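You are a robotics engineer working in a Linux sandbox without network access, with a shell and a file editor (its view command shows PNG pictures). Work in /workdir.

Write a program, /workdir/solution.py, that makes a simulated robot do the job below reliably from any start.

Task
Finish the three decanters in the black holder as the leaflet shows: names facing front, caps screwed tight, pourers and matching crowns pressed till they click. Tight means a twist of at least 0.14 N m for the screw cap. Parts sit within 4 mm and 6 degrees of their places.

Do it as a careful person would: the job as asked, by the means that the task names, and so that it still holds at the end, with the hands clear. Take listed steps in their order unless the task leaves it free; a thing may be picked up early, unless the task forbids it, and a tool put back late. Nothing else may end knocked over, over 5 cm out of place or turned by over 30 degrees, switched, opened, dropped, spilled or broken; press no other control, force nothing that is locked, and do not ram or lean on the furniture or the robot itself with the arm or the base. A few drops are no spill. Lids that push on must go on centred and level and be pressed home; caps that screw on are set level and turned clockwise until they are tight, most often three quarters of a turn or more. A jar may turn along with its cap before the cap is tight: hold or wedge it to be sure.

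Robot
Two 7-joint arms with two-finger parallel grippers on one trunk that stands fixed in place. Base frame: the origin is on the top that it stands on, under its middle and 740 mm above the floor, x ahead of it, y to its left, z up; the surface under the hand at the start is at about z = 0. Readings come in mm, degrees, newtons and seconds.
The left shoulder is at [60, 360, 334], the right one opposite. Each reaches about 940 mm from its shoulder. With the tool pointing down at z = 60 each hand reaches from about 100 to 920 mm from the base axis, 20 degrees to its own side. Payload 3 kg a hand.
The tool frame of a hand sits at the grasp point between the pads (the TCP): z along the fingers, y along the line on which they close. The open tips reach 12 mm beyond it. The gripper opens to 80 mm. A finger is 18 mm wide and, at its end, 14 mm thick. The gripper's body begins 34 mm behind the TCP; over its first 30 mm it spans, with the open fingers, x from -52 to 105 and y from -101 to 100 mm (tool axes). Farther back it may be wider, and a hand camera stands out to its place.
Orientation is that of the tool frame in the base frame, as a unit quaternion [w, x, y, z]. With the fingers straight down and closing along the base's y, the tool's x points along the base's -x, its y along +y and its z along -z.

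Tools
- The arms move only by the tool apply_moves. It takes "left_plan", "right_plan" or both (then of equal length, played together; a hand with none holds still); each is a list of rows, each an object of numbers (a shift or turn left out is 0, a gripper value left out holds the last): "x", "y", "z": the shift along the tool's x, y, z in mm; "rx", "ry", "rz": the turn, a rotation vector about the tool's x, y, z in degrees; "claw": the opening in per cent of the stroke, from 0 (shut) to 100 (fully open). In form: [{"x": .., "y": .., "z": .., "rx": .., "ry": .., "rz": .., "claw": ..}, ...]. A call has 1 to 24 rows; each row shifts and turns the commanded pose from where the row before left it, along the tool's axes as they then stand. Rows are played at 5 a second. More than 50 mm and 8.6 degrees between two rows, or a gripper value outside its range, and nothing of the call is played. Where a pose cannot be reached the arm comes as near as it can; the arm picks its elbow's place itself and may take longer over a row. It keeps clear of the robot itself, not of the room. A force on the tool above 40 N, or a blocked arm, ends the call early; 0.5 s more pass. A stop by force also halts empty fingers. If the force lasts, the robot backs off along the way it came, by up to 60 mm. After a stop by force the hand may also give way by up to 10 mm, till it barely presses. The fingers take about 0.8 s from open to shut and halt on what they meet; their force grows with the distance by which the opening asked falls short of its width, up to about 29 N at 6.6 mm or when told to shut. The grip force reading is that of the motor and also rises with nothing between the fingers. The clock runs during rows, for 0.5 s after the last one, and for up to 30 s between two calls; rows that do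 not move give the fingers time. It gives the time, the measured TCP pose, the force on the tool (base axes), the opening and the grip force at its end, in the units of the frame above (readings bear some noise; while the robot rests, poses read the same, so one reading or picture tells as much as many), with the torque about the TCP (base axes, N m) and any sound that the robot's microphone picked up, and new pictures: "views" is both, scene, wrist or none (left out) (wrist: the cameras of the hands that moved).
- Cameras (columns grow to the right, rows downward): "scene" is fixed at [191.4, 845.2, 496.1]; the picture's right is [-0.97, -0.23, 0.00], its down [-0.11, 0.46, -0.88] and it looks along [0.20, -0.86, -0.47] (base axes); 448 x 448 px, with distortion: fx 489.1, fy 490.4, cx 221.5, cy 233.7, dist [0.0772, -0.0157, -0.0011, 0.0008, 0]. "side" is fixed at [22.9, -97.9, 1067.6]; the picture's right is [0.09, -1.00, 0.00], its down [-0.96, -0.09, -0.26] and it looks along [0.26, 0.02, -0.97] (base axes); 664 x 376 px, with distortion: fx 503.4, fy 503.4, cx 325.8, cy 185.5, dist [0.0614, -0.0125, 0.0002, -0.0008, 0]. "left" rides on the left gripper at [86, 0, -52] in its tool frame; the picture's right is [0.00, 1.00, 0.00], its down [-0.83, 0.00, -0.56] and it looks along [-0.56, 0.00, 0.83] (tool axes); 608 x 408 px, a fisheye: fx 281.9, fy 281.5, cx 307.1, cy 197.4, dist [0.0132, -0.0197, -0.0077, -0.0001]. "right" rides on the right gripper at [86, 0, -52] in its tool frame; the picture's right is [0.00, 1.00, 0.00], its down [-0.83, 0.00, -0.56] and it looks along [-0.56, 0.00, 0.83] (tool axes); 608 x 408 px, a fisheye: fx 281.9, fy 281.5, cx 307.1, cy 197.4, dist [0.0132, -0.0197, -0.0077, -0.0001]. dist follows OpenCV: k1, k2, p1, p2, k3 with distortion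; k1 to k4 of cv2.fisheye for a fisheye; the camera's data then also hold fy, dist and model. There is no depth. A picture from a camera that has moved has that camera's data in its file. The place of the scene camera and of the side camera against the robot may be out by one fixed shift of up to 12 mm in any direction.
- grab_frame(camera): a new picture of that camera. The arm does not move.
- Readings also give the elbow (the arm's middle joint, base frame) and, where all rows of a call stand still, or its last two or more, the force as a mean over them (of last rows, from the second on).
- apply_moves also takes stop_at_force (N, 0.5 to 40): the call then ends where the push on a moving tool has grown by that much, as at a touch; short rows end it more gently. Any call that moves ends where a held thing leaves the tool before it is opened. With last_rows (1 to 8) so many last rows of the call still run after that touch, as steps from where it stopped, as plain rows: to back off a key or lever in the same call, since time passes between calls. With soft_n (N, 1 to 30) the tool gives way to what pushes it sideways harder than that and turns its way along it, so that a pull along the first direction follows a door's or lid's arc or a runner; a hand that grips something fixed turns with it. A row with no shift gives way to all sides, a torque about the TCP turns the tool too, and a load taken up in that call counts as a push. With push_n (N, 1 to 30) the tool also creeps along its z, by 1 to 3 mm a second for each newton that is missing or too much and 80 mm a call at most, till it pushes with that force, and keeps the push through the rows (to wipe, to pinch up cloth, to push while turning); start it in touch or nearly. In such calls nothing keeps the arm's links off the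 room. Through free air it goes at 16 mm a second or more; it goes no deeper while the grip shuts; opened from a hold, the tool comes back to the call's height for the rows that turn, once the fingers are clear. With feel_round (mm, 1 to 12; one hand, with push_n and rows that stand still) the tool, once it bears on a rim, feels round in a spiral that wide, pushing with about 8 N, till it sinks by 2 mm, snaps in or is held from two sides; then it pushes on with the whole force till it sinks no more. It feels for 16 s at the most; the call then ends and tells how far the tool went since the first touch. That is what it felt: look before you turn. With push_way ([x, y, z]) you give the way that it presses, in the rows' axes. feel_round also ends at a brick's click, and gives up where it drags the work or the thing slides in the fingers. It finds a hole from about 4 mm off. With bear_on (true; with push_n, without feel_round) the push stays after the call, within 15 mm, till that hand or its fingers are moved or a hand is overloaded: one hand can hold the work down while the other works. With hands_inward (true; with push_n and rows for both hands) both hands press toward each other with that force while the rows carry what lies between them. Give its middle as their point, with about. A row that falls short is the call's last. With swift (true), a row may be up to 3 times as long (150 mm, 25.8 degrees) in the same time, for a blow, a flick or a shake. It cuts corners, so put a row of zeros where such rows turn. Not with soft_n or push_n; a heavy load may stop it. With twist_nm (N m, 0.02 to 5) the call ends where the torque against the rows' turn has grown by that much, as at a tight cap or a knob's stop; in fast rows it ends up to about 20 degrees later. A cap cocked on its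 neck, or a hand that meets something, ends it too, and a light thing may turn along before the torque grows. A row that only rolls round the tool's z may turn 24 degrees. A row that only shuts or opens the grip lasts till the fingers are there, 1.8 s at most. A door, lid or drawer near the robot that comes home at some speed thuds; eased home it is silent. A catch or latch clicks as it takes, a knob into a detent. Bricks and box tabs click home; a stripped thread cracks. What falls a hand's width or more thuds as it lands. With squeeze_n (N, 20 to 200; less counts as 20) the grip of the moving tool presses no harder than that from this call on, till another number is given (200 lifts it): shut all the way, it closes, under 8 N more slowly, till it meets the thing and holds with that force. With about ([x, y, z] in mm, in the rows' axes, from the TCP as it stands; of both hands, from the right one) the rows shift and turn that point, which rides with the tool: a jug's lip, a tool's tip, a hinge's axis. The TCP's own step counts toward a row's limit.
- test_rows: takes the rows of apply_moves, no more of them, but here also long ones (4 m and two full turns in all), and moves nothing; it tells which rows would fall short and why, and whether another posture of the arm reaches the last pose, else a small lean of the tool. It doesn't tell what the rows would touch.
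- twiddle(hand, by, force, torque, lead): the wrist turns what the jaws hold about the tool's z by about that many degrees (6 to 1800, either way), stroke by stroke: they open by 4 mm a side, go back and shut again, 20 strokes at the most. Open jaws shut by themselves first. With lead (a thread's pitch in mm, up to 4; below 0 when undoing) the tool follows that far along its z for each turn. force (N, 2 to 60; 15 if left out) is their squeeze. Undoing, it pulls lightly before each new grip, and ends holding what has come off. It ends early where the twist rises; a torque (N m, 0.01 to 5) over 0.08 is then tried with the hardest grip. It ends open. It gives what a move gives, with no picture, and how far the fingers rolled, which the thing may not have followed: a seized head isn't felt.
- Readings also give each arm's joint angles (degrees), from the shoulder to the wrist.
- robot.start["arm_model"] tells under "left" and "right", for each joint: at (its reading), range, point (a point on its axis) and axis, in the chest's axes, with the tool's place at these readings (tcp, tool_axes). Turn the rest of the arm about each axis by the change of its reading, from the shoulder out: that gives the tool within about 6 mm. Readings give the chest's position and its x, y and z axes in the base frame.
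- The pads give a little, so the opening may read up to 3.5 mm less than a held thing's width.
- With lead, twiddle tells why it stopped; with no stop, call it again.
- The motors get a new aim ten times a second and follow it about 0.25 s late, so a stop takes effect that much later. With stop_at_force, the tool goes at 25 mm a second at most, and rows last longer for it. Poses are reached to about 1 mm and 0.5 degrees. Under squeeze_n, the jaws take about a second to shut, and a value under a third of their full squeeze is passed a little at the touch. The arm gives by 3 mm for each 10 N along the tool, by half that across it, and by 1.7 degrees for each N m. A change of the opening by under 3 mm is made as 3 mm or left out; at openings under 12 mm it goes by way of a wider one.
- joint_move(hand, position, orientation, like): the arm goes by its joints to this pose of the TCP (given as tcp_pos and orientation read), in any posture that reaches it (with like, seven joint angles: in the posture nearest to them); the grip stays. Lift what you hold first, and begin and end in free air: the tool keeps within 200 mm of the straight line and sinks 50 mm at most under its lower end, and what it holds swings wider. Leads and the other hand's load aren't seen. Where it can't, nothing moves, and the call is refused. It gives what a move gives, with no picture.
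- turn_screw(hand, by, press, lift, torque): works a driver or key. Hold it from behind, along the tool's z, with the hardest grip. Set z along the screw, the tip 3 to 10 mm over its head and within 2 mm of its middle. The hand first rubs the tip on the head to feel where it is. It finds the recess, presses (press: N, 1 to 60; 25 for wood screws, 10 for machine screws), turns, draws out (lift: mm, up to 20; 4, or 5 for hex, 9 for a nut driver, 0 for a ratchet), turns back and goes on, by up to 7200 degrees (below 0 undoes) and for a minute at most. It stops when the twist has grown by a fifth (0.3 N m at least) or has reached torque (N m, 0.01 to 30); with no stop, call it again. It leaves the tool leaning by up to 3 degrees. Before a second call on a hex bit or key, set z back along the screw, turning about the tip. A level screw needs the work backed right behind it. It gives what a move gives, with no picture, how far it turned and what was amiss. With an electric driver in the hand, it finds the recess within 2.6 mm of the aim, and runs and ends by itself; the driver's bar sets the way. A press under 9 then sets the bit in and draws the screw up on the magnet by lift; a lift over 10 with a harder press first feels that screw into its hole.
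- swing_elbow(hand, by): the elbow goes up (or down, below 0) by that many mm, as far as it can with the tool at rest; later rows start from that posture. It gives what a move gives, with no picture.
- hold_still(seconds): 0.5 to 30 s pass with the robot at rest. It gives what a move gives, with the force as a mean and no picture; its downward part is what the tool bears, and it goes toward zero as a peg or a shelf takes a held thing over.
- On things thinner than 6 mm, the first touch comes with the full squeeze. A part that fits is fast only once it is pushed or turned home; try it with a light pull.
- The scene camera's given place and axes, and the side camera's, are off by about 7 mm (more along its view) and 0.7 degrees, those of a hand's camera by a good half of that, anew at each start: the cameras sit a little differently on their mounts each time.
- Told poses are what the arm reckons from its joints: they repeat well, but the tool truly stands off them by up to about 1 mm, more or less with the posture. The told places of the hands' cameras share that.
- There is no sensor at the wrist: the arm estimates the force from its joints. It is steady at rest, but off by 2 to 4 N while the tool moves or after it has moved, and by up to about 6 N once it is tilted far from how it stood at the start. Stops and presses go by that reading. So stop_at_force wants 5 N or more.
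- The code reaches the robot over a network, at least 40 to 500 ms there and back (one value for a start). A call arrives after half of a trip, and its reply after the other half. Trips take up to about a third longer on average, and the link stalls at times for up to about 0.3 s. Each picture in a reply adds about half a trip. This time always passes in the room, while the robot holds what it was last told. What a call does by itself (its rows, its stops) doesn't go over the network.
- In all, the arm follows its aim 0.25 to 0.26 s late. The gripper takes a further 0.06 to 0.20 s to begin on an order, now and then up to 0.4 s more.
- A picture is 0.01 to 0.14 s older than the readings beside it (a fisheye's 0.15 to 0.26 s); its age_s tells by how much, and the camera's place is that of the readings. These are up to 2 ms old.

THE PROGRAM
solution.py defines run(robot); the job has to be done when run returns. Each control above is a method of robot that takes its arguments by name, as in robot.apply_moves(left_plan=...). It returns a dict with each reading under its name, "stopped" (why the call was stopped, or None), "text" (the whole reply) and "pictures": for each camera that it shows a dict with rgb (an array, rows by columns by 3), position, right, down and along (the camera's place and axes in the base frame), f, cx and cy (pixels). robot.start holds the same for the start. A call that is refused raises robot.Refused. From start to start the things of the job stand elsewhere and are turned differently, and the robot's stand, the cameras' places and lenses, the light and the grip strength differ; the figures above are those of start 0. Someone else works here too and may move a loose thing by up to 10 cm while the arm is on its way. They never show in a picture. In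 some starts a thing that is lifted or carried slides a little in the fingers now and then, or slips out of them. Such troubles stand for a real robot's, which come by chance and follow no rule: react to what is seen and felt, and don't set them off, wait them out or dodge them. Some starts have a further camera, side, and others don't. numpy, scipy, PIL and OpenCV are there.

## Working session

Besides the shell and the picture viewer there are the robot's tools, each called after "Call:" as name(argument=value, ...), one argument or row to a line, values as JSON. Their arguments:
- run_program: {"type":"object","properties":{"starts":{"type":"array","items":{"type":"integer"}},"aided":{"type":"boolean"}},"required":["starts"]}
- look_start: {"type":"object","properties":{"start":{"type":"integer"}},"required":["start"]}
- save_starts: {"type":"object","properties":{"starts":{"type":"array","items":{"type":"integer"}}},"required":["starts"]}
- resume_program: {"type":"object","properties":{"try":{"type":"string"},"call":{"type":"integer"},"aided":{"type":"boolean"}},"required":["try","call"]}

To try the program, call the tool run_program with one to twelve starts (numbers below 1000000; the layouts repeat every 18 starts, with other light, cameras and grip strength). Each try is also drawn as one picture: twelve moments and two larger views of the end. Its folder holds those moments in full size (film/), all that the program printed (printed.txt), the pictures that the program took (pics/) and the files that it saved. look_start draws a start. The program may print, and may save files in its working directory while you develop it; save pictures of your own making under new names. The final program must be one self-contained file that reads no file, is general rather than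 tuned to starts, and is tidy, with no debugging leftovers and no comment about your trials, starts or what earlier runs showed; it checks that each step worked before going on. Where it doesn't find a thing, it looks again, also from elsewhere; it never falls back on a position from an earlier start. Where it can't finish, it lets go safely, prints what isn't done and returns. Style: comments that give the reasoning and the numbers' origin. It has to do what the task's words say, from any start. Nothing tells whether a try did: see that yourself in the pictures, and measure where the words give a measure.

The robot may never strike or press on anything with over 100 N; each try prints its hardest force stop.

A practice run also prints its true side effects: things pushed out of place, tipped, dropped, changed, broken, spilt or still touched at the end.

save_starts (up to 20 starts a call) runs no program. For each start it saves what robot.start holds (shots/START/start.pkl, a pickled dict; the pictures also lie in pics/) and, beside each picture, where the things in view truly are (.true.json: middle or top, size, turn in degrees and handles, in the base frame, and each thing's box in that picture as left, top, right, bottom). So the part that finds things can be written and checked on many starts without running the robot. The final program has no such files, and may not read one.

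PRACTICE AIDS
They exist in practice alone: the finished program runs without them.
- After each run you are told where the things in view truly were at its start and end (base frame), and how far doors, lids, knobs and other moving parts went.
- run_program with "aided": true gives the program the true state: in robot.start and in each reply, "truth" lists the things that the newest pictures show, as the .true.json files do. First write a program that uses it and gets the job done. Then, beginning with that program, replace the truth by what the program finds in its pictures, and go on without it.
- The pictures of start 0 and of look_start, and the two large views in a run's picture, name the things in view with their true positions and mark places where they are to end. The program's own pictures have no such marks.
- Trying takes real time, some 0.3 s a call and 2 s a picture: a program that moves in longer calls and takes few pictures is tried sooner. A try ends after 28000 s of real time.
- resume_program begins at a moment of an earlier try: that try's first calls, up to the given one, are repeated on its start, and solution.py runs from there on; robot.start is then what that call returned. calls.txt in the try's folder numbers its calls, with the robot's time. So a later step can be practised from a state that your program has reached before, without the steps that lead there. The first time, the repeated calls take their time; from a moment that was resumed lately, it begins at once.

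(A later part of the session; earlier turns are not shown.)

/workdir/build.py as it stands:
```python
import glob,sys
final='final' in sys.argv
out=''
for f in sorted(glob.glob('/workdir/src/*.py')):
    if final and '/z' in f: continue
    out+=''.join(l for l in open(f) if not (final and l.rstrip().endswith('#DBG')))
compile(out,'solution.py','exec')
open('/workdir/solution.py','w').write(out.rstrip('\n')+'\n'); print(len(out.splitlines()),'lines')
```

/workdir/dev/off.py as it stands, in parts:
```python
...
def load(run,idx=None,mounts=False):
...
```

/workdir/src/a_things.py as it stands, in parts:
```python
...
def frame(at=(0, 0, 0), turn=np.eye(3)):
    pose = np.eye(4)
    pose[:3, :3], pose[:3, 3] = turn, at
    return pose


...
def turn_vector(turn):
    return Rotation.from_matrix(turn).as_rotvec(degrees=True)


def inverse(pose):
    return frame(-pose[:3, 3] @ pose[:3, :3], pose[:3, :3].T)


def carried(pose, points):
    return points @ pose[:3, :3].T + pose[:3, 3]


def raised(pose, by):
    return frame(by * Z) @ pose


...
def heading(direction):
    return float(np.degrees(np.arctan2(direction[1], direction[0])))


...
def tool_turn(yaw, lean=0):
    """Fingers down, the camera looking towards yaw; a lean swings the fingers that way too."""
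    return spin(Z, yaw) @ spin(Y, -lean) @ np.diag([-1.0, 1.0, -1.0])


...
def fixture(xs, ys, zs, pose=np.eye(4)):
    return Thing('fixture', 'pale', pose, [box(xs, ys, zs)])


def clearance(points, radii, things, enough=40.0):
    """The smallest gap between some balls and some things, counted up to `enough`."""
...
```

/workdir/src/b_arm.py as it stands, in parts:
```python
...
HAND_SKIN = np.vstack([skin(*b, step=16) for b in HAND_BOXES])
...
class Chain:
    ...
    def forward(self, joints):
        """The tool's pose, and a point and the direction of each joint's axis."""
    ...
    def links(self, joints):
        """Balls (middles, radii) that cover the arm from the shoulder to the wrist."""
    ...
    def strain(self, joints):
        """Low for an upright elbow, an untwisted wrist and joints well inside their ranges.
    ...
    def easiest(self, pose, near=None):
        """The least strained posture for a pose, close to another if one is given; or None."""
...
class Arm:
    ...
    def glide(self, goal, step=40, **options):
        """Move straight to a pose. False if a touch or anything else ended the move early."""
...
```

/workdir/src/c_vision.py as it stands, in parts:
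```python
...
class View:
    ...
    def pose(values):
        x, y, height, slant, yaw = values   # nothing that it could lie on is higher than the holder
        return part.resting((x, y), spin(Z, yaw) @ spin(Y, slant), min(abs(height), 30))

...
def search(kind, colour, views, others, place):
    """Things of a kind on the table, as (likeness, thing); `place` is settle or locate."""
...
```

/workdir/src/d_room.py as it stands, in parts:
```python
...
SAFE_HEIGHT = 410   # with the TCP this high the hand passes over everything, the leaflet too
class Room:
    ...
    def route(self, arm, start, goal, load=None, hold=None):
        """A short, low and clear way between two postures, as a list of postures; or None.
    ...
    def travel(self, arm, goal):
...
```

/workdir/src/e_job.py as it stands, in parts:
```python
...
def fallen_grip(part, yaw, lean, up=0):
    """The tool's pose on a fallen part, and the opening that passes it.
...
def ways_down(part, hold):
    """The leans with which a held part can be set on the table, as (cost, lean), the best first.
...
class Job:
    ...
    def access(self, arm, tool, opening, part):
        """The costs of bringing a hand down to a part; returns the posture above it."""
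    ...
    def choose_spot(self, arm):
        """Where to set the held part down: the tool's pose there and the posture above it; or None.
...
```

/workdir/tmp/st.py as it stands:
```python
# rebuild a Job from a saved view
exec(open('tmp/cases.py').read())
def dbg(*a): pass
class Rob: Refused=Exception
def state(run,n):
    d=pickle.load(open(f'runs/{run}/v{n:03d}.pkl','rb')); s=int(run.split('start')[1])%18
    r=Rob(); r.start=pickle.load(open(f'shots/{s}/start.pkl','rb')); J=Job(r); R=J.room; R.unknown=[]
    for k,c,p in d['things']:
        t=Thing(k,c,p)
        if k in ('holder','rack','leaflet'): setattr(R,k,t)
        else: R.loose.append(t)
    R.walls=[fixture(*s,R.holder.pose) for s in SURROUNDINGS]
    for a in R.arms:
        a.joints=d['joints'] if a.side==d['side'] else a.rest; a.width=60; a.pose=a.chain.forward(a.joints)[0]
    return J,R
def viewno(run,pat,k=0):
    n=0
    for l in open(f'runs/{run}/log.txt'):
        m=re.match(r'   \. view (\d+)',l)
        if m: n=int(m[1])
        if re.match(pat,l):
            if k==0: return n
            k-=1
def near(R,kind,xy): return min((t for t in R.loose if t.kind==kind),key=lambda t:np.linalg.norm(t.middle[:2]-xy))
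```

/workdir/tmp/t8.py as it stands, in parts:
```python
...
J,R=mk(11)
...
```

```bash
cd /workdir; grep -A12 "pick collar right yaw 20" runs/020_start27/log.txt | cut -c1-230 | head -14; cat > tmp/t9.py <<'E'
exec(open('tmp/st.py').read())
def stages(J,R,part,arm,yaw,lean):
    tool,op=fallen_grip(part,yaw,lean); g=J.access(arm,tool,op,part); cs=[min(ways_down(part,inverse(tool)@part.pose),default=(np.inf,))[0]]
    try:
        while cs[-1]<np.inf: cs.append(next(g))
    except StopIteration as e: cs.append(bool(R.route(arm,arm.joints,e.value)))
    return np.round(cs,1)
run='020_start31'; n=viewno(run,'pick green crown left yaw -5'); J,R=state(run,n+1); part=near(R,'cap',(477,-241))
print(part.middle,heading(part.pose[:3,2]),R.leaflet.pose[:3,3],heading(R.leaflet.pose[:3,0]))
for arm in R.arms:
  for yaw,lean in ((-3,0),(-3,16),(177,0),(177,-16),(87,0),(87,28),(-93,-44)):
    print(arm.side,yaw,lean,stages(J,R,part,arm,yaw,lean))
run='020_start28'; n=viewno(run,'put down cap at .* tilt 180'); J,R=state(run,n); part=near(R,'cap',(308,-267)); arm=R.arms[0]
tool,op=fallen_grip(part,-128,28); print(tool[:3,3],ways_down(part,inverse(tool)@part.pose)[:5], part.pose[:3,3])
for dz in (1,2,3): print(dz,ways_down(part,inverse(raised(tool,dz))@part.pose)[:5])
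E
python3 tmp/t9.py; grep -A22 -m1 "pick cap left yaw -128" runs/020_start28/log.txt | cut -c1-150
```

```text
pick collar right yaw 20 lean -20 tilt 0 opening 62 | at [54.5, 150.0, 6.0] true [54.0, 151.0, 6.0] yaw 153.0 tilt 0
   . #769 1358 r joint   at [53.4, 149.8, 81.1] j [60, 25, 26, 129, 12, 37, 54] F [-0.3, -1.1, 1.5] T [0.15, 0.03, -0.1] w 59.6  
   . #770 1359 r apply 1x{claw:77.5}  at [54.2, 149.7, 80.9] j [60, 25, 26, 129, 12, 37, 54] F [-0.5, -0.5, 0.8] T [0.13, 0.03, -0.07] w 62.6  
   . view 127 real 1236 s
refit by [-2.1 -0.6  0. ] like 1.0 | at [52.4, 149.3, 6.0] true [54.0, 151.0, 6.0] yaw 153.0 tilt 0
   . #773 1362 r apply 2x{x:-4.9,y:0.1,z:16.8} {'stop_at_force': 9} at [53.5, 149.6, 62.7] j [61, 28, 25, 129, 11, 35, 54] F [-2.4, -1.2, 2.6] T [0.31, -0.13, -0.04] w 62.6  {'right hand out of reach, approache': "row 2 (row 2: th
SETBACK the hand met something on its way to the collar
   . #774 1363 r apply 4x{x:3.4,z:-9.4}  at [53.4, 149.5, 102.6] j [60, 22, 27, 130, 13, 40, 55] F [-1.1, -0.8, -0.2] T [0.13, 0.08, -0.1] w 62.6  
   . #775 1366 r joint   at [245.4, 22.2, 130.8] j [44, 8, 16, 141, 14, 48, 29] F [-1.3, -1.3, 1.0] T [0.22, 0.1, -0.04] w 62.6  
   . #776 1369 r joint   at [500.6, -80.7, 449.7] j [22, -14, 8, 120, 8, 62, 14] F [-0.4, -0.7, 1.2] T [0.04, 0.18, 0.04] w 62.6  
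   . #777 1371 r joint   at [441.3, -359.0, 783.4] j [0, -37, 0, 99, 0, 78, 0] F [-0.5, -1.1, 2.2] T [-0.01, 0.34, -0.01] w 62.6  
   . #778 1375 l joint   at [401.5, 323.3, 573.2] j [21, -49, -9, 131, -8, 78, 19] F [-2.2, 0.8, -1.6] T [-0.04, -0.22, 0.03] w 50.4  
   . #779 1376 l joint   at [299.1, 267.6, 349.8] j [46, -62, -20, 162, -18, 79, 40] F [-1.0, -0.3, -0.5] T [0.07, -0.06, 0.15] w 50.4  
[ 476.93963184 -239.4758788    16.64509767] -92.70903380216603 [508. -44.   0.] -6.000000000000001
left -3 0 [15. inf]
left -3 16 [15. inf]
left 177 0 [15. inf]
left 177 -16 [15. inf]
left 87 0 [15. inf]
left 87 28 [2.2 inf]
left -93 -44 [4.4 inf]
right -3 0 [15. inf]
right -3 16 [15. inf]
right 177 0 [15. inf]
right 177 -16 [15. inf]
right 87 0 [15. inf]
right 87 28 [2.2 inf]
right -93 -44 [4.4 inf]
[ 308.63875085 -264.95756857   18.74478192] [(16.57703872146426, -51), (16.79126123782549, -48), (17.092683753919538, -45), (17.481306269730783, -42), (17.957128785239355, -39)] [ 307.48096136 -266.44123923   35.21299111]
1 [(16.57703872146426, -51), (16.79126123782549, -48), (17.092683753919538, -45), (17.481306269730783, -42), (17.957128785239355, -39)]
2 [(16.57703872146426, -51), (16.79126123782549, -48), (17.092683753919538, -45), (17.481306269730783, -42), (17.957128785239355, -39)]
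3 [(16.57703872146426, -51), (16.79126123782549, -48), (17.092683753919538, -45), (17.481306269730783, -42), (17.957128785239355, -39)]
pick cap left yaw -128 lean 28 tilt 180 opening 48 | at [307.5, -266.4, 17.6] true [308.0, -267.0, 18.0] yaw -67.0 tilt 180
   . #291 535 l joint   at [280.3, -241.1, 94.6] j [52, 35, 16, 110, 4, 33, -26] F [-1.2, 0.3, 1.5] T [-0.01, -0.22, 0.32] w 48.1  
   . #292 537 l joint   at [308.6, -264.9, 84.1] j [33, 45, 35, 108, 7, 24, -77] F [-1.7, -0.5, -0.2] T [-0.07, -0.13, 0.4] w 48.1  
   . #293 538 l apply 1x{claw:60.0}  at [308.5, -264.9, 84.1] j [33, 45, 35, 108, 7, 24, -77] F [-1.8, -0.5, -0.1] T [-0.07, -0.14, 0.39] w 48.1  
   . view 54 real 467 s
refit by [0.5 0.3 0. ] like 0.7523809523809524 | at [308.0, -266.1, 17.6] true [308.0, -267.0, 18.0] yaw -67.0 tilt 180
   . #296 542 l apply 2x{x:8.5,y:0.1,z:15.3} {'stop_at_force': 9} at [310.1, -264.5, 49.0] j [34, 49, 33, 106, 5, 21, -78] F [-2.0, -1.1, 0.2] T [0.02
   . #297 543 l apply 1x{x:7.9,y:-0.7,z:16.5} {'stop_at_force': 9} at [308.3, -265.0, 30.7] j [34, 52, 33, 105, 5, 20, -78] F [-1.3, 0.1, 0.7] T [0.03
   . #298 544 l apply 1x{x:6.1,y:0.3,z:10.3} {'stop_at_force': 9} at [308.9, -264.4, 18.7] j [35, 53, 32, 104, 4, 19, -78] F [-2.2, -1.0, 0.8] T [0.0,
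came down: off [-0.22  0.24 -0.04]
   . #299 546 l apply 1x{claw:0.0}  at [308.8, -264.4, 18.8] j [35, 53, 32, 104, 4, 19, -78] F [-2.3, -0.9, 0.8] T [-0.02, -0.29, 0.38] w 32.8  
   . #300 547 l apply 3x{x:-3.4,z:-6.5}  at [309.2, -263.9, 40.2] j [34, 50, 33, 106, 5, 20, -78] F [-1.4, -1.3, -0.2] T [-0.05, -0.14, 0.25] w 32.8  
   . #301 548 l apply 1x{x:-11.7,z:-22.1}  at [309.2, -264.7, 65.5] j [33, 47, 34, 107, 5, 22, -77] F [-2.0, -1.0, -1.9] T [0.07, -0.22, 0.27] w 32.8 
put down cap at [ 309. -265.   19.] yaw -128 lean 28 tilt 180
   . #302 555 l apply 3x{x:5.5,y:0.2,z:10.2} {'stop_at_force': 9} at [310.2, -264.8, 30.8] j [34, 52, 33, 105, 4, 20, -78] F [-1.7, -1.5, 0.9] T [0.15
   . #303 558 l apply 8x{x:0.9,z:1.6} {'stop_at_force': 6} at [309.9, -264.3, 18.7] j [34, 53, 33, 104, 4, 19, -78] F [-1.3, -1.7, 1.0] T [0.15, -0.14
touched -0.1 | at [308.7, -265.8, 17.5] true [309.0, -266.0, 18.0] yaw -67.0 tilt 180
   . #304 558 l apply 1x{x:-0.5,z:-0.9}  at [310.1, -264.2, 19.7] j [34, 53, 33, 104, 4, 19, -78] F [-1.3, -2.0, 0.6] T [0.19, -0.13, 0.27] w 32.8  
   . #305 560 l apply 1x{claw:70.0}  at [310.0, -264.3, 19.7] j [34, 53, 33, 104, 4, 19, -78] F [-1.3, -2.0, 0.7] T [0.2, -0.13, 0.26] w 55.8  
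   . #306 561 l apply 5x{x:-6.1,z:-11.5}  at [309.8, -263.5, 84.8] j [32, 45, 36, 108, 5, 24, -76] F [-1.9, -2.0, -1.4] T [0.08, -0.09, 0.29] w 55.8  
   . #307 564 l joint   at [312.2, -261.4, 109.8] j [40, 39, 27, 106, 10, 32, 11] F [-1.0, -0.6, -0.5] T [0.04, -0.13, 0.28] w 55.8  
   . #308 567 l joint   at [310.9, -264.6, 156.8] j [50, 32, 17, 104, 16, 40, 97] F [-1.7, -1.5, 0.3] T [0.02, -0.32, 0.29] w 55.8  
   . view 55 real 491 s
```

```bash
cd /workdir; grep "#773" runs/020_start27/log.txt | cut -c170-600; sed -n '770,775p' runs/020_start27/calls.txt | cut -c1-300; cat > tmp/t9.py <<'E'
exec(open('tmp/st.py').read())
run='020_start28'; n=viewno(run,'put down cap at .* tilt 180'); J,R=state(run,n); part=near(R,'cap',(308,-267)); arm=R.arms[0]
tool,op=fallen_grip(part,-128,28); R.loose.remove(part); arm.held=part; arm.hold=inverse(tool)@part.pose; arm.opening=48; arm.width=32.8
arm.joints=arm.chain.easiest(raised(tool,47),arm.joints); arm.pose=arm.chain.forward(arm.joints)[0]; part.pose=arm.pose@arm.hold
from collections import Counter
st=Counter()
def cheapest(choices):
    for g in choices:
        k=0
        try:
            while next(g)<np.inf: k+=1
            st[k]+=1
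        except StopIteration: st['ok']+=1
        if sum(st.values())>2500: break
J.choose_spot(arm); print(st)
E
python3 tmp/t9.py
```

```text
2.6  {'right hand out of reach, approache': "row 2 (row 2: the arm would meet the robot's body; short by 16.0 mm and 0.0 degrees)"}
770 1358.8 s apply_moves
771 1359.9 s hold_still
772 1360.0 s grab_frame
773 1361.8 s apply_moves
774 1363.1 s apply_moves
775 1366.5 s joint_move
Counter()
```

```bash
cd /workdir; sed -i 's/^J.choose_spot(arm)/import off; off.cheapest=cheapest; J.choose_spot(arm)/' tmp/t9.py; sed -i 's/^def dbg(\*a): pass/import off; off.dbg=dbg=lambda *a: None/' tmp/st.py; python3 tmp/t9.py
```

```text
Counter({0: 1344, 2: 1022, 6: 58, 5: 27, 4: 26, 3: 23, 8: 1})
```

```bash
cd /workdir; mv src/zz_test.py dev/zz_old.py; cat > src/zz_test.py <<'E'


def run(robot):
    job = Job(robot); room = job.room
    for arm in room.arms: arm.glide(raised(arm.aim, max(SAFE_HEIGHT - arm.aim[2, 3], 1)))
    room.unknown = [fixture((100, 800), (-700, 700), (0, 200))]
    out = []; rng = np.random.default_rng(0)
    for arm, spots in ((room.arms[1], ((54, 151), (130, 230), (130, 60), (170, -250))), (room.arms[0], ((54, -151), (130, -230), (130, -60), (170, 250)))):
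        for spot in spots:
            for yaw0 in (0, 90, 180, 270):
                j = arm.chain.easiest(frame((spot[0] + 60, spot[1] * 0.9, 430), tool_turn(yaw0)))
                if j is None or arm.chain.strain(j)[0] > 5: continue
                try: room.travel(arm, j)
                except Setback as e: print(spot, yaw0, e); continue
                for _ in range(14):
                    yaw, lean = yaw0 + rng.uniform(-45, 45), rng.uniform(-30, 30)
                    tool = frame((*(spot + rng.uniform(-25, 25, 2)), rng.choice([15, 15, 124])), tool_turn(yaw, lean))
                    rows, at = [], arm.aim
                    for goal in (raised(tool, 420 - tool[2, 3]), tool):
                        d = inverse(at) @ goal; at = goal
                        rows.append(dict(zip(('x', 'y', 'z', 'rx', 'ry', 'rz'), np.r_[d[:3, 3], turn_vector(d[:3, :3])].tolist())))
                    r = robot.test_rows(**{f'{arm.side}_plan': rows})
                    out.append(dict(side=arm.side, tool=tool, yaw=yaw, lean=lean, near=arm.joints, text=r['text'], keys=[k for k in r]))
    pickle.dump(out, open('tests.pkl', 'wb'))
E
python3 build.py
```

```text
1700 lines
```

Call:
run_program(
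  starts=[9],
  aided=true,
)

```text
start 9: the program ran to its end; ended at 116 s after 253 calls; force stops 0; side effects: none; picture: runs/021_start9/film.png
truly, at the start (base frame, mm): red decanter middle [472.0, 418.0, 68.0], turned -88.0 degrees; neck collar middle [54.0, 151.0, 6.0], turned 153.0 degrees; blue decanter middle [226.0, 334.0, 68.0], turned 176.0 degrees; neck collar middle [199.0, -54.0, 6.0], turned 36.0 degrees; green decanter middle [307.0, 311.0, 68.0], turned -127.0 degrees; neck collar middle [437.0, 76.0, 6.0], turned 104.0 degrees; pourer middle [245.0, -215.0, 15.0], turned -90.0 degrees; screw cap middle [427.0, -156.0, 18.0], turned -56.0 degrees; red crown middle [480.0, -245.0, 24.0], turned -85.0 degrees; pourer middle [245.0, -270.0, 15.0], turned -90.0 degrees; screw cap middle [417.0, -299.0, 18.0], turned -120.0 degrees; blue crown middle [471.0, -382.0, 24.0], turned -54.0 degrees; pourer middle [245.0, -325.0, 15.0], turned -90.0 degrees; screw cap middle [350.0, -261.0, 18.0], turned -54.0 degrees; green crown middle [427.0, -38.0, 24.0], turned -81.0 degrees; decanter leaflet middle [628.0, 167.0, 133.0], turned -89.0 degrees
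truly, at the end (base frame, mm): red decanter middle [472.0, 418.0, 68.0], turned -88.0 degrees; neck collar middle [54.0, 151.0, 6.0], turned 153.0 degrees; blue decanter middle [226.0, 334.0, 68.0], turned 176.0 degrees; neck collar middle [199.0, -54.0, 6.0], turned 36.0 degrees; green decanter middle [307.0, 311.0, 68.0], turned -127.0 degrees; neck collar middle [437.0, 76.0, 6.0], turned 104.0 degrees; pourer middle [245.0, -215.0, 15.0], turned -90.0 degrees; screw cap middle [427.0, -156.0, 18.0], turned -56.0 degrees; red crown middle [480.0, -245.0, 24.0], turned -85.0 degrees; pourer middle [245.0, -270.0, 15.0], turned -90.0 degrees; screw cap middle [417.0, -299.0, 18.0], turned -120.0 degrees; blue crown middle [471.0, -382.0, 24.0], turned -54.0 degrees; pourer middle [245.0, -325.0, 15.0], turned -90.0 degrees; screw cap middle [350.0, -261.0, 18.0], turned -54.0 degrees; green crown middle [427.0, -38.0, 24.0], turned -81.0 degrees
(54, 151) 0 the right arm has no clear way
(54, 151) 90 the right arm has no clear way
(54, 151) 180 the right arm has no clear way
(54, 151) 270 the right arm has no clear way
(170, -250) 0 the right arm met something on its way
(170, -250) 90 the right arm met something on its way
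(170, -250) 180 the right arm met something on its way
(170, -250) 270 the right arm met something on its way
(54, -151) 0 the right arm met something on its way
(54, -151) 90 the right arm met something on its way
(54, -151) 180 the right arm met something on its way
(54, -151) 270 the right arm met something on its way
(130, -230) 0 the right arm met something on its way
(130, -230) 90 the right arm met something on its way
(130, -230) 180 the right arm met something on its way
(130, -230) 270 the right arm met something on its way
(130, -60) 0 the right arm met something on its way
```

```bash
cd /workdir; grep joint runs/021_start9/log.txt | cut -c1-330 | tail -n +12 | head -12; python3 - <<'E'
import pickle
o=pickle.load(open('/workdir/runs/021_start9/tests.pkl','rb')); print(len(o), o[0]['keys'])
seen=set()
import re
for r in o:
    k=re.sub(r'[-\d.]+','N',r['text'])
    if k not in seen: seen.add(k); print(r['text'][:420].replace('\n',' | '))
E
```

```text
   . #14 46 r joint   at [189.6, 54.2, 429.9] j [75, -23, -2, 128, -1, 75, -17] F [0.0, 1.1, -1.0] T [-0.25, 0.08, 0.12] w 79.9  
   . #15 50 r joint   at [190.0, 54.0, 429.7] j [72, -23, 1, 128, 0, 75, -108] F [0.6, 0.1, 0.0] T [-0.18, 0.17, 0.16] w 79.9  
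   . #16 54 r joint   at [189.7, 53.8, 430.2] j [99, -25, -22, 128, -9, 76, -189] F [-0.5, 0.4, -0.4] T [-0.17, 0.17, 0.21] w 79.9  
   . #17 57 r joint   at [219.1, -4.2, 440.4] j [87, -32, -17, 133, -7, 78, -146] F [-0.6, 1.8, 0.0] T [-0.36, 0.05, 0.16] w 79.9 stopped (right hand): the arm was blocked (upper arm on something outside); the commanded pose is now the measured one {'the right upper arm leant on somet': '', 'hardest press of base, trunk or ar': 
   . #18 58 r joint   at [220.0, -5.7, 439.4] j [86, -32, -17, 133, -7, 79, -146] F [-0.5, 0.2, 1.0] T [-0.2, 0.05, 0.22] w 79.9 stopped (right hand): the arm was blocked; the commanded pose is now the measured one {'the right upper arm leant on somet': '', 'hardest press of base, trunk or ar': '32 N', 'LIKE': [63.0, -49.0, -9.0
   . #19 59 r joint   at [220.8, -6.7, 438.7] j [86, -32, -17, 133, -7, 79, -146] F [0.3, 0.1, 0.3] T [-0.2, 0.15, 0.24] w 79.9 stopped (right hand): the arm was blocked (upper arm on something outside); the commanded pose is now the measured one {'the right upper arm leant on somet': '', 'hardest press of base, trunk or ar': '3
   . #20 60 r joint   at [220.9, -7.7, 438.8] j [86, -32, -17, 133, -7, 79, -145] F [-0.1, 1.3, 1.1] T [-0.29, 0.1, 0.16] w 79.9 stopped (right hand): the arm was blocked (upper arm on something outside); the commanded pose is now the measured one {'the right upper arm leant on somet': '', 'hardest press of base, trunk or ar': '
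   . #21 61 r joint   at [225.1, -8.3, 441.0] j [85, -32, -17, 133, -7, 79, -143] F [0.8, 1.4, -0.7] T [-0.24, 0.16, 0.16] w 79.9 stopped (right hand): the arm was blocked (upper arm on something outside); the commanded pose is now the measured one {'the right upper arm leant on somet': '', 'hardest press of base, trunk or ar': 
   . #22 63 r joint   at [225.3, 3.0, 439.4] j [86, -30, -17, 132, -6, 78, -143] F [-1.3, 1.3, 0.1] T [-0.17, -0.19, 0.17] w 79.9 stopped (right hand): the arm was blocked (upper arm on something outside); the commanded pose is now the measured one {'the right upper arm leant on somet': '', 'hardest press of base, trunk or ar': 
   . #23 65 r joint   at [260.1, -34.1, 372.0] j [80, -32, -20, 142, -9, 70, -148] F [0.7, 1.2, 0.2] T [-0.12, 0.08, 0.19] w 79.9 stopped (right hand): the arm was blocked; the commanded pose is now the measured one {'the right forearm leant on somethi': '', 'hardest press of base, trunk or ar': '47 N', 'LIKE': [74.0, -36.0, -23
   . #24 66 r joint   at [261.5, -35.3, 369.0] j [80, -32, -20, 143, -9, 69, -149] F [0.2, 1.1, -0.5] T [-0.18, 0.08, 0.13] w 79.9 stopped (right hand): the arm was blocked (forearm on something outside); the commanded pose is now the measured one {'the right forearm leant on somethi': '', 'hardest press of base, trunk or ar': '
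   . #25 67 r joint   at [262.2, -35.7, 369.1] j [80, -32, -20, 143, -9, 69, -149] F [-0.4, 1.1, 0.2] T [-0.18, 0.06, 0.12] w 79.9 stopped (right hand): the arm was blocked (forearm on something outside); the commanded pose is now the measured one {'the right forearm leant on somethi': '', 'hardest press of base, trunk or ar': '
210 ['stopped', 'text', 'right hand would fall short', 'truth', 'pictures']
right hand would fall short: row 2 (row 2: the arm would meet the other arm; short by 405.0 mm and 0.0 degrees; no clear posture reaches the last pose from here)
right hand would fall short: row 1, 2 (row 1: the arm would meet the other arm; short by 24.0 mm and 11.0 degrees; no clear posture reaches the last pose from here)
right hand would fall short: row 2 (row 2: the arm would meet the other arm; short by 371.0 mm and 0.0 degrees; no clear posture reaches the last pose from here; it does with the tool turned by [11.0, 27.0, -7.0] degrees about the base axes)
right hand would fall short: row 2 (row 2: the arm would meet the other arm; short by 248.0 mm and 0.0 degrees; another posture of the arm reaches the last pose)
right hand would fall short: row 1, 2 (row 1: the arm would meet the other arm; short by 19.0 mm and 10.0 degrees; no clear posture reaches the last pose from here; it does with the tool turned by [18.0, 22.0, 10.0] degrees about the base axes)
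every row is in reach
right hand would fall short: row 2 (row 2: the arm would meet the robot's body; short by 17.0 mm and 0.0 degrees; no clear posture reaches the last pose from here; it does with the tool turned by [-11.0, 11.0, 0.0] degrees about the base axes)
right hand would fall short: row 2 (row 2: the arm would meet the robot's body; short by 22.0 mm and 0.0 degrees; another posture of the arm reaches the last pose)
right hand would fall short: row 2 (row 2: joint 3, 6 at its end (1 is at the shoulder); short by 21.0 mm and 0.0 degrees; no clear posture reaches the last pose from here; it does with the tool turned by [-13.0, -6.0, -5.0] degrees about the base axes)
left hand would fall short: row 2 (row 2: joint 1, 7 at its end (1 is at the shoulder); short by 118.0 mm and 0.0 degrees; no clear posture reaches the last pose from here; it does with the tool turned by [-11.0, 10.0, 0.0] degrees about the base axes)
left hand would fall short: row 2 (row 2: the arm would meet the robot's body; short by 10.0 mm and 0.0 degrees; no clear posture reaches the last pose from here; it does with the tool turned by [-7.0, 13.0, 2.0] degrees about the base axes)
left hand would fall short: row 2 (row 2: the arm would meet the robot's body; short by 328.0 mm and 0.0 degrees; no clear posture reaches the last pose from here)
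left hand would fall short: row 2 (row 2: joint 4 at its end (1 is at the shoulder); short by 171.0 mm and 0.0 degrees; no clear posture reaches the last pose from here; it does with the tool turned by [-5.0, 14.0, 0.0] degrees about the base axes)
left hand would fall short: row 2 (row 2: joint 2, 4 at its end (1 is at the shoulder); short by 217.0 mm and 0.0 degrees; no clear posture reaches the last pose from here)
left hand would fall short: row 2 (row 2: joint 2 at its end (1 is at the shoulder); short by 369.0 mm and 0.0 degrees; no clear posture reaches the last pose from here)
left hand would fall short: row 2 (row 2: the arm would meet the robot's body; short by 179.0 mm and 0.0 degrees; another posture of the arm reaches the last pose)
left hand would fall short: row 2 (row 2: joint 2, 4, 7 at its end (1 is at the shoulder); short by 257.0 mm and 0.0 degrees; another posture of the arm reaches the last pose)
left hand would fall short: row 2 (row 2: joint 4 at its end (1 is at the shoulder); short by 219.0 mm and 0.0 degrees; another posture of the arm reaches the last pose)
```

```bash
cd /workdir; cat > tmp/t11.py <<'E'
exec(open('tmp/st.py').read())
J,R=state('020_start27',20)
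o=pickle.load(open('/workdir/runs/021_start9/tests.pkl','rb'))
rows=[]
for r in o:
    arm=R.arms[r['side']=='right']; other=R.arms[r['side']!='right']
    m=re.search(r"row 2: the arm would meet the (robot's body|other arm); short by ([\d.]+)",r['text'])
    if not m and 'every row' not in r['text']: continue
    s=float(m[2]) if m else 0; tool=raised(r['tool'],s); j=arm.chain.easiest(tool,r['near'])
    if j is None: continue
    hand=carried(tool,HAND_SKIN); B=arm.chain.links(j)
    g=[clearance(hand,0,[t],150) for t in (R.mast,arm.base,other.base)]+[clearance(B[0][3:],B[1][3:],[t],150) for t in (R.mast,other.base)]
    rows.append((m[1][:5] if m else 'ok',r['side'][0],int(s),tool[:3,3].round().tolist(),round(r['yaw']),round(r['lean']),np.round(g).tolist(),int(j[3])))
print('hand-mast hand-own hand-other link-mast link-other')
for x in sorted(rows,key=lambda x:(x[0],min(x[6]))):
    if x[0]!='ok' and x[2]<300 or x[0]=='ok' and min(x[6])<32: print(*x)
E
python3 tmp/t11.py
```

```text
hand-mast hand-own hand-other link-mast link-other
ok r 0 [106.0, 71.0, 15.0] 65 3 [-26.0, 150.0, 127.0, -68.0, 150.0] 148
ok l 0 [111.0, -67.0, 15.0] 295 -1 [-26.0, 150.0, 122.0, -59.0, 150.0] 146
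ok l 0 [141.0, -51.0, 124.0] 159 -30 [-3.0, 150.0, 138.0, -58.0, 150.0] 153
ok l 0 [124.0, -54.0, 15.0] 218 -5 [-26.0, 150.0, 129.0, -56.0, 150.0] 147
ok r 0 [109.0, 53.0, 124.0] 103 14 [-17.0, 150.0, 150.0, -52.0, 150.0] 159
ok r 0 [126.0, 55.0, 124.0] 202 -25 [-6.0, 150.0, 130.0, -51.0, 150.0] 153
ok r 0 [140.0, 70.0, 15.0] 161 -16 [-20.0, 150.0, 95.0, -51.0, 140.0] 143
ok r 0 [116.0, 74.0, 15.0] 167 2 [-16.0, 150.0, 90.0, -50.0, 150.0] 146
ok r 0 [125.0, 47.0, 15.0] 55 -3 [-22.0, 150.0, 131.0, -48.0, 150.0] 149
ok l 0 [134.0, -48.0, 15.0] 194 -25 [-24.0, 150.0, 106.0, -48.0, 150.0] 146
ok l 0 [112.0, -81.0, 124.0] 207 5 [5.0, 150.0, 110.0, -48.0, 150.0] 149
ok l 0 [128.0, -74.0, 15.0] 291 2 [-11.0, 150.0, 125.0, -47.0, 150.0] 146
ok l 0 [144.0, -76.0, 15.0] 304 6 [-22.0, 150.0, 112.0, -47.0, 150.0] 147
ok r 0 [114.0, 69.0, 15.0] 108 -10 [-12.0, 150.0, 130.0, -46.0, 122.0] 141
ok l 0 [116.0, -56.0, 124.0] 228 10 [-6.0, 150.0, 150.0, -46.0, 150.0] 155
ok l 0 [125.0, -70.0, 124.0] 126 -3 [34.0, 150.0, 123.0, -43.0, 150.0] 151
ok l 0 [125.0, -36.0, 124.0] 226 -12 [-16.0, 150.0, 136.0, -42.0, 150.0] 150
ok r 0 [107.0, 45.0, 15.0] 182 -4 [-12.0, 150.0, 116.0, -41.0, 150.0] 151
ok l 0 [142.0, -42.0, 124.0] 238 -25 [7.0, 150.0, 125.0, -41.0, 102.0] 140
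ok r 0 [136.0, 66.0, 15.0] 252 3 [15.0, 150.0, 112.0, -39.0, 150.0] 145
ok l 0 [116.0, -71.0, 15.0] 154 -9 [-4.0, 150.0, 91.0, -39.0, 150.0] 148
ok r 0 [132.0, 69.0, 15.0] 150 5 [-21.0, 150.0, 123.0, -38.0, 150.0] 147
ok l 0 [130.0, -61.0, 124.0] 253 -7 [7.0, 150.0, 150.0, -38.0, 144.0] 146
ok r 0 [140.0, 42.0, 15.0] 59 5 [-8.0, 150.0, 148.0, -37.0, 150.0] 153
ok r 0 [126.0, 66.0, 124.0] 145 7 [12.0, 150.0, 140.0, -37.0, 150.0] 152
ok l 0 [140.0, -69.0, 15.0] 203 -1 [-14.0, 150.0, 115.0, -36.0, 150.0] 146
ok l 0 [120.0, -64.0, 15.0] 259 -15 [-9.0, 150.0, 129.0, -36.0, 104.0] 138
ok l 0 [130.0, -55.0, 15.0] 123 -11 [-10.0, 150.0, 136.0, -35.0, 150.0] 153
ok r 0 [118.0, 43.0, 124.0] 269 -1 [-11.0, 150.0, 135.0, -34.0, 150.0] 156
ok l 0 [150.0, -62.0, 15.0] 218 -2 [-25.0, 150.0, 139.0, -33.0, 150.0] 146
ok l 0 [116.0, -62.0, 124.0] 271 -21 [20.0, 150.0, 117.0, -33.0, 88.0] 136
ok l 0 [131.0, -43.0, 124.0] 131 6 [44.0, 150.0, 133.0, -31.0, 150.0] 150
ok l 0 [151.0, -47.0, 15.0] 197 -9 [0.0, 150.0, 124.0, -31.0, 150.0] 149
ok r 0 [146.0, 80.0, 15.0] 39 11 [-30.0, 150.0, 92.0, -20.0, 150.0] 148
ok l 0 [127.0, -47.0, 15.0] 58 -29 [-30.0, 150.0, 150.0, 44.0, 150.0] 152
ok r 0 [124.0, 43.0, 15.0] 276 26 [-9.0, 150.0, 84.0, -29.0, 85.0] 134
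ok l 0 [136.0, -40.0, 124.0] 106 4 [10.0, 150.0, 149.0, -29.0, 150.0] 152
ok l 0 [136.0, -66.0, 124.0] 146 -4 [51.0, 150.0, 120.0, -27.0, 150.0] 152
ok r 0 [134.0, 41.0, 15.0] -6 -5 [-1.0, 150.0, 124.0, -25.0, 150.0] 151
ok l 0 [138.0, -48.0, 124.0] 174 -22 [4.0, 150.0, 135.0, -25.0, 150.0] 152
ok l 0 [141.0, -61.0, 124.0] 255 -15 [18.0, 150.0, 139.0, -25.0, 115.0] 141
ok l 0 [142.0, -52.0, 124.0] 156 -21 [14.0, 150.0, 138.0, -24.0, 150.0] 154
ok r 0 [139.0, 53.0, 15.0] 289 21 [-23.0, 150.0, 86.0, -22.0, 98.0] 136
ok l 0 [107.0, -82.0, 124.0] 266 27 [-23.0, 150.0, 150.0, 21.0, 150.0] 161
ok r 0 [143.0, 81.0, 15.0] 43 0 [-21.0, 150.0, 89.0, -14.0, 150.0] 144
ok r 0 [154.0, 56.0, 15.0] 259 4 [14.0, 150.0, 120.0, -21.0, 150.0] 145
ok r 0 [125.0, 35.0, 15.0] 4 -23 [-17.0, 150.0, 127.0, 19.0, 150.0] 146
ok r 0 [126.0, 84.0, 124.0] 43 21 [-15.0, 150.0, 117.0, -17.0, 150.0] 150
ok r 0 [119.0, 45.0, 124.0] 56 14 [-17.0, 150.0, 150.0, 3.0, 150.0] 159
ok r 0 [144.0, 76.0, 15.0] 242 -26 [-17.0, 150.0, 132.0, 6.0, 150.0] 139
ok r 0 [119.0, 53.0, 124.0] 261 -12 [-13.0, 150.0, 140.0, -17.0, 150.0] 160
ok l 0 [117.0, -45.0, 124.0] 293 -23 [41.0, 150.0, 105.0, -17.0, 118.0] 138
ok l 0 [126.0, -66.0, 124.0] 136 -19 [4.0, 150.0, 131.0, -16.0, 150.0] 154
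ok r 0 [125.0, 39.0, 15.0] 6 -24 [-15.0, 150.0, 124.0, 25.0, 150.0] 144
ok r 0 [150.0, 39.0, 124.0] 96 -1 [18.0, 150.0, 150.0, -15.0, 150.0] 154
ok r 0 [142.0, 61.0, 15.0] 197 5 [12.0, 150.0, 107.0, -15.0, 150.0] 146
ok l 0 [120.0, -56.0, 124.0] 90 -19 [-15.0, 150.0, 140.0, 25.0, 150.0] 162
ok l 0 [118.0, -77.0, 15.0] 115 20 [20.0, 150.0, 74.0, -14.0, 99.0] 132
ok r 0 [136.0, 65.0, 15.0] 275 -7 [-12.0, 150.0, 104.0, -8.0, 150.0] 150
ok r 0 [137.0, 69.0, 15.0] 273 -9 [-7.0, 150.0, 104.0, -11.0, 150.0] 150
ok l 0 [134.0, -79.0, 124.0] 194 11 [48.0, 150.0, 118.0, -11.0, 150.0] 147
ok r 0 [155.0, 81.0, 15.0] 97 -6 [16.0, 150.0, 134.0, -10.0, 140.0] 140
ok l 0 [106.0, -76.0, 124.0] 250 26 [-9.0, 150.0, 150.0, 48.0, 150.0] 159
ok l 0 [148.0, -71.0, 15.0] 104 -14 [1.0, 150.0, 126.0, -8.0, 150.0] 152
ok r 0 [149.0, 74.0, 15.0] 47 -20 [-7.0, 150.0, 90.0, 32.0, 135.0] 132
ok l 0 [106.0, -66.0, 15.0] 150 18 [2.0, 150.0, 88.0, -4.0, 150.0] 140
ok l 0 [149.0, -81.0, 124.0] 241 21 [34.0, 150.0, 150.0, -4.0, 150.0] 150
ok l 0 [152.0, -63.0, 15.0] 104 -15 [-2.0, 150.0, 134.0, 3.0, 150.0] 153
ok r 0 [155.0, 53.0, 124.0] 3 19 [4.0, 150.0, 132.0, 1.0, 150.0] 151
ok r 0 [144.0, 220.0, 124.0] 179 29 [111.0, 150.0, 11.0, 84.0, 69.0] 113
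ok r 0 [147.0, 44.0, 124.0] 224 -14 [14.0, 150.0, 150.0, 19.0, 150.0] 158
ok r 0 [146.0, 55.0, 124.0] 150 21 [51.0, 150.0, 150.0, 16.0, 150.0] 151
ok l 0 [142.0, -57.0, 124.0] 58 -13 [16.0, 150.0, 139.0, 77.0, 150.0] 150
ok r 0 [154.0, 64.0, 15.0] 221 13 [30.0, 150.0, 103.0, 17.0, 150.0] 140
ok r 0 [139.0, 62.0, 15.0] 243 28 [27.0, 150.0, 86.0, 17.0, 104.0] 128
ok r 0 [152.0, 48.0, 124.0] 232 23 [72.0, 150.0, 117.0, 17.0, 149.0] 137
ok r 0 [139.0, 77.0, 124.0] 177 19 [65.0, 150.0, 118.0, 19.0, 150.0] 144
ok l 0 [162.0, 225.0, 15.0] 279 -28 [64.0, 21.0, 150.0, 92.0, 150.0] 170
other r 284 [136.0, 206.0, 408.0] 49 14 [84.0, 150.0, 61.0, -45.0, 150.0] 115
other r 293 [130.0, 226.0, 417.0] 85 27 [89.0, 150.0, 91.0, -43.0, 150.0] 124
other r 281 [152.0, 223.0, 405.0] -1 23 [109.0, 150.0, 46.0, -33.0, 124.0] 103
other r 294 [111.0, 241.0, 418.0] 109 26 [88.0, 150.0, 90.0, -31.0, 150.0] 118
other r 287 [124.0, 255.0, 411.0] 13 7 [136.0, 150.0, 61.0, -30.0, 143.0] 96
other r 259 [140.0, 252.0, 383.0] 194 -14 [130.0, 150.0, 30.0, -27.0, 111.0] 102
other r 296 [138.0, 239.0, 420.0] 43 11 [121.0, 150.0, 68.0, -17.0, 150.0] 104
other r 45 [151.0, 242.0, 169.0] 195 28 [150.0, 150.0, -15.0, 76.0, 41.0] 101
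other r 290 [141.0, 232.0, 414.0] 37 6 [126.0, 150.0, 65.0, -11.0, 146.0] 102
other r 248 [139.0, 215.0, 372.0] 97 -12 [144.0, 150.0, 39.0, -9.0, 102.0] 95
other r 237 [151.0, 233.0, 361.0] 150 -6 [139.0, 150.0, 32.0, -9.0, 100.0] 101
other r 259 [154.0, 249.0, 383.0] 131 -21 [150.0, 150.0, 25.0, -5.0, 105.0] 81
other r 247 [147.0, 212.0, 262.0] 185 6 [130.0, 150.0, -2.0, 13.0, 59.0] 115
other r 282 [142.0, 214.0, 406.0] 232 0 [150.0, 150.0, 60.0, -1.0, 150.0] 103
other r 220 [128.0, 245.0, 344.0] -15 -21 [139.0, 150.0, 12.0, 24.0, 112.0] 106
other r 288 [107.0, 246.0, 412.0] 172 25 [134.0, 150.0, 57.0, 24.0, 150.0] 97
other r 236 [151.0, 243.0, 360.0] 304 -2 [147.0, 150.0, 24.0, 67.0, 111.0] 101
other r 248 [149.0, 208.0, 372.0] 26 -16 [136.0, 150.0, 25.0, 27.0, 139.0] 99
robot r 88 [116.0, 53.0, 212.0] -16 18 [-25.0, 150.0, 116.0, -74.0, 150.0] 148
robot r 55 [127.0, 64.0, 70.0] -10 15 [-9.0, 150.0, 110.0, -69.0, 150.0] 149
robot r 24 [115.0, 84.0, 39.0] 47 5 [-29.0, 150.0, 101.0, -69.0, 150.0] 147
robot r 191 [107.0, 45.0, 206.0] 304 24 [-20.0, 150.0, 109.0, -68.0, 105.0] 139
robot r 22 [144.0, 75.0, 146.0] -37 13 [16.0, 150.0, 101.0, -58.0, 125.0] 142
robot r 17 [105.0, 51.0, 32.0] 219 -24 [-29.0, 150.0, 127.0, -55.0, 150.0] 157
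robot r 167 [133.0, 76.0, 182.0] -41 13 [10.0, 150.0, 98.0, -51.0, 120.0] 140
robot r 11 [116.0, 39.0, 26.0] 271 19 [-7.0, 150.0, 101.0, -44.0, 116.0] 140
robot r 132 [112.0, 70.0, 147.0] 22 21 [-27.0, 150.0, 114.0, -39.0, 150.0] 155
robot r 79 [115.0, 41.0, 94.0] 296 6 [-14.0, 150.0, 127.0, -38.0, 150.0] 151
robot l 52 [115.0, -46.0, 67.0] 84 1 [-15.0, 150.0, 127.0, -37.0, 150.0] 153
robot l 10 [129.0, -35.0, 25.0] 74 13 [-28.0, 150.0, 111.0, -32.0, 144.0] 145
robot r 11 [136.0, 39.0, 26.0] 110 9 [-29.0, 150.0, 150.0, 8.0, 150.0] 156
robot r 17 [129.0, 56.0, 32.0] 44 17 [-28.0, 150.0, 123.0, -16.0, 150.0] 156
robot r 7 [129.0, 48.0, 22.0] 119 5 [-27.0, 150.0, 150.0, -11.0, 150.0] 152
robot l 145 [150.0, 268.0, 269.0] 294 -25 [139.0, -27.0, 150.0, 150.0, 150.0] 170
robot l 182 [172.0, 260.0, 306.0] 215 23 [150.0, -26.0, 150.0, 127.0, 150.0] 170
robot r 38 [122.0, 47.0, 53.0] 109 24 [-24.0, 150.0, 150.0, 51.0, 150.0] 160
robot l 42 [109.0, -58.0, 57.0] 58 -23 [-22.0, 150.0, 141.0, 58.0, 150.0] 154
robot r 53 [120.0, 73.0, 68.0] 33 12 [-19.0, 150.0, 110.0, -7.0, 150.0] 150
robot l 230 [177.0, 270.0, 354.0] 251 28 [150.0, -9.0, 150.0, 150.0, 150.0] 170
robot l 266 [157.0, 265.0, 281.0] 280 -24 [131.0, -7.0, 150.0, 150.0, 150.0] 170
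robot l 270 [191.0, 239.0, 285.0] 59 30 [131.0, 1.0, 150.0, 101.0, 150.0] 168
robot l 234 [182.0, 267.0, 358.0] 87 -10 [150.0, 7.0, 150.0, 150.0, 150.0] 170
robot l 49 [194.0, 266.0, 64.0] -27 -28 [150.0, 11.0, 150.0, 10.0, 150.0] 170
robot l 242 [164.0, 272.0, 366.0] 67 -14 [150.0, 13.0, 150.0, 150.0, 150.0] 168
robot l 179 [178.0, 226.0, 303.0] 274 -4 [147.0, 22.0, 150.0, 150.0, 150.0] 170
```

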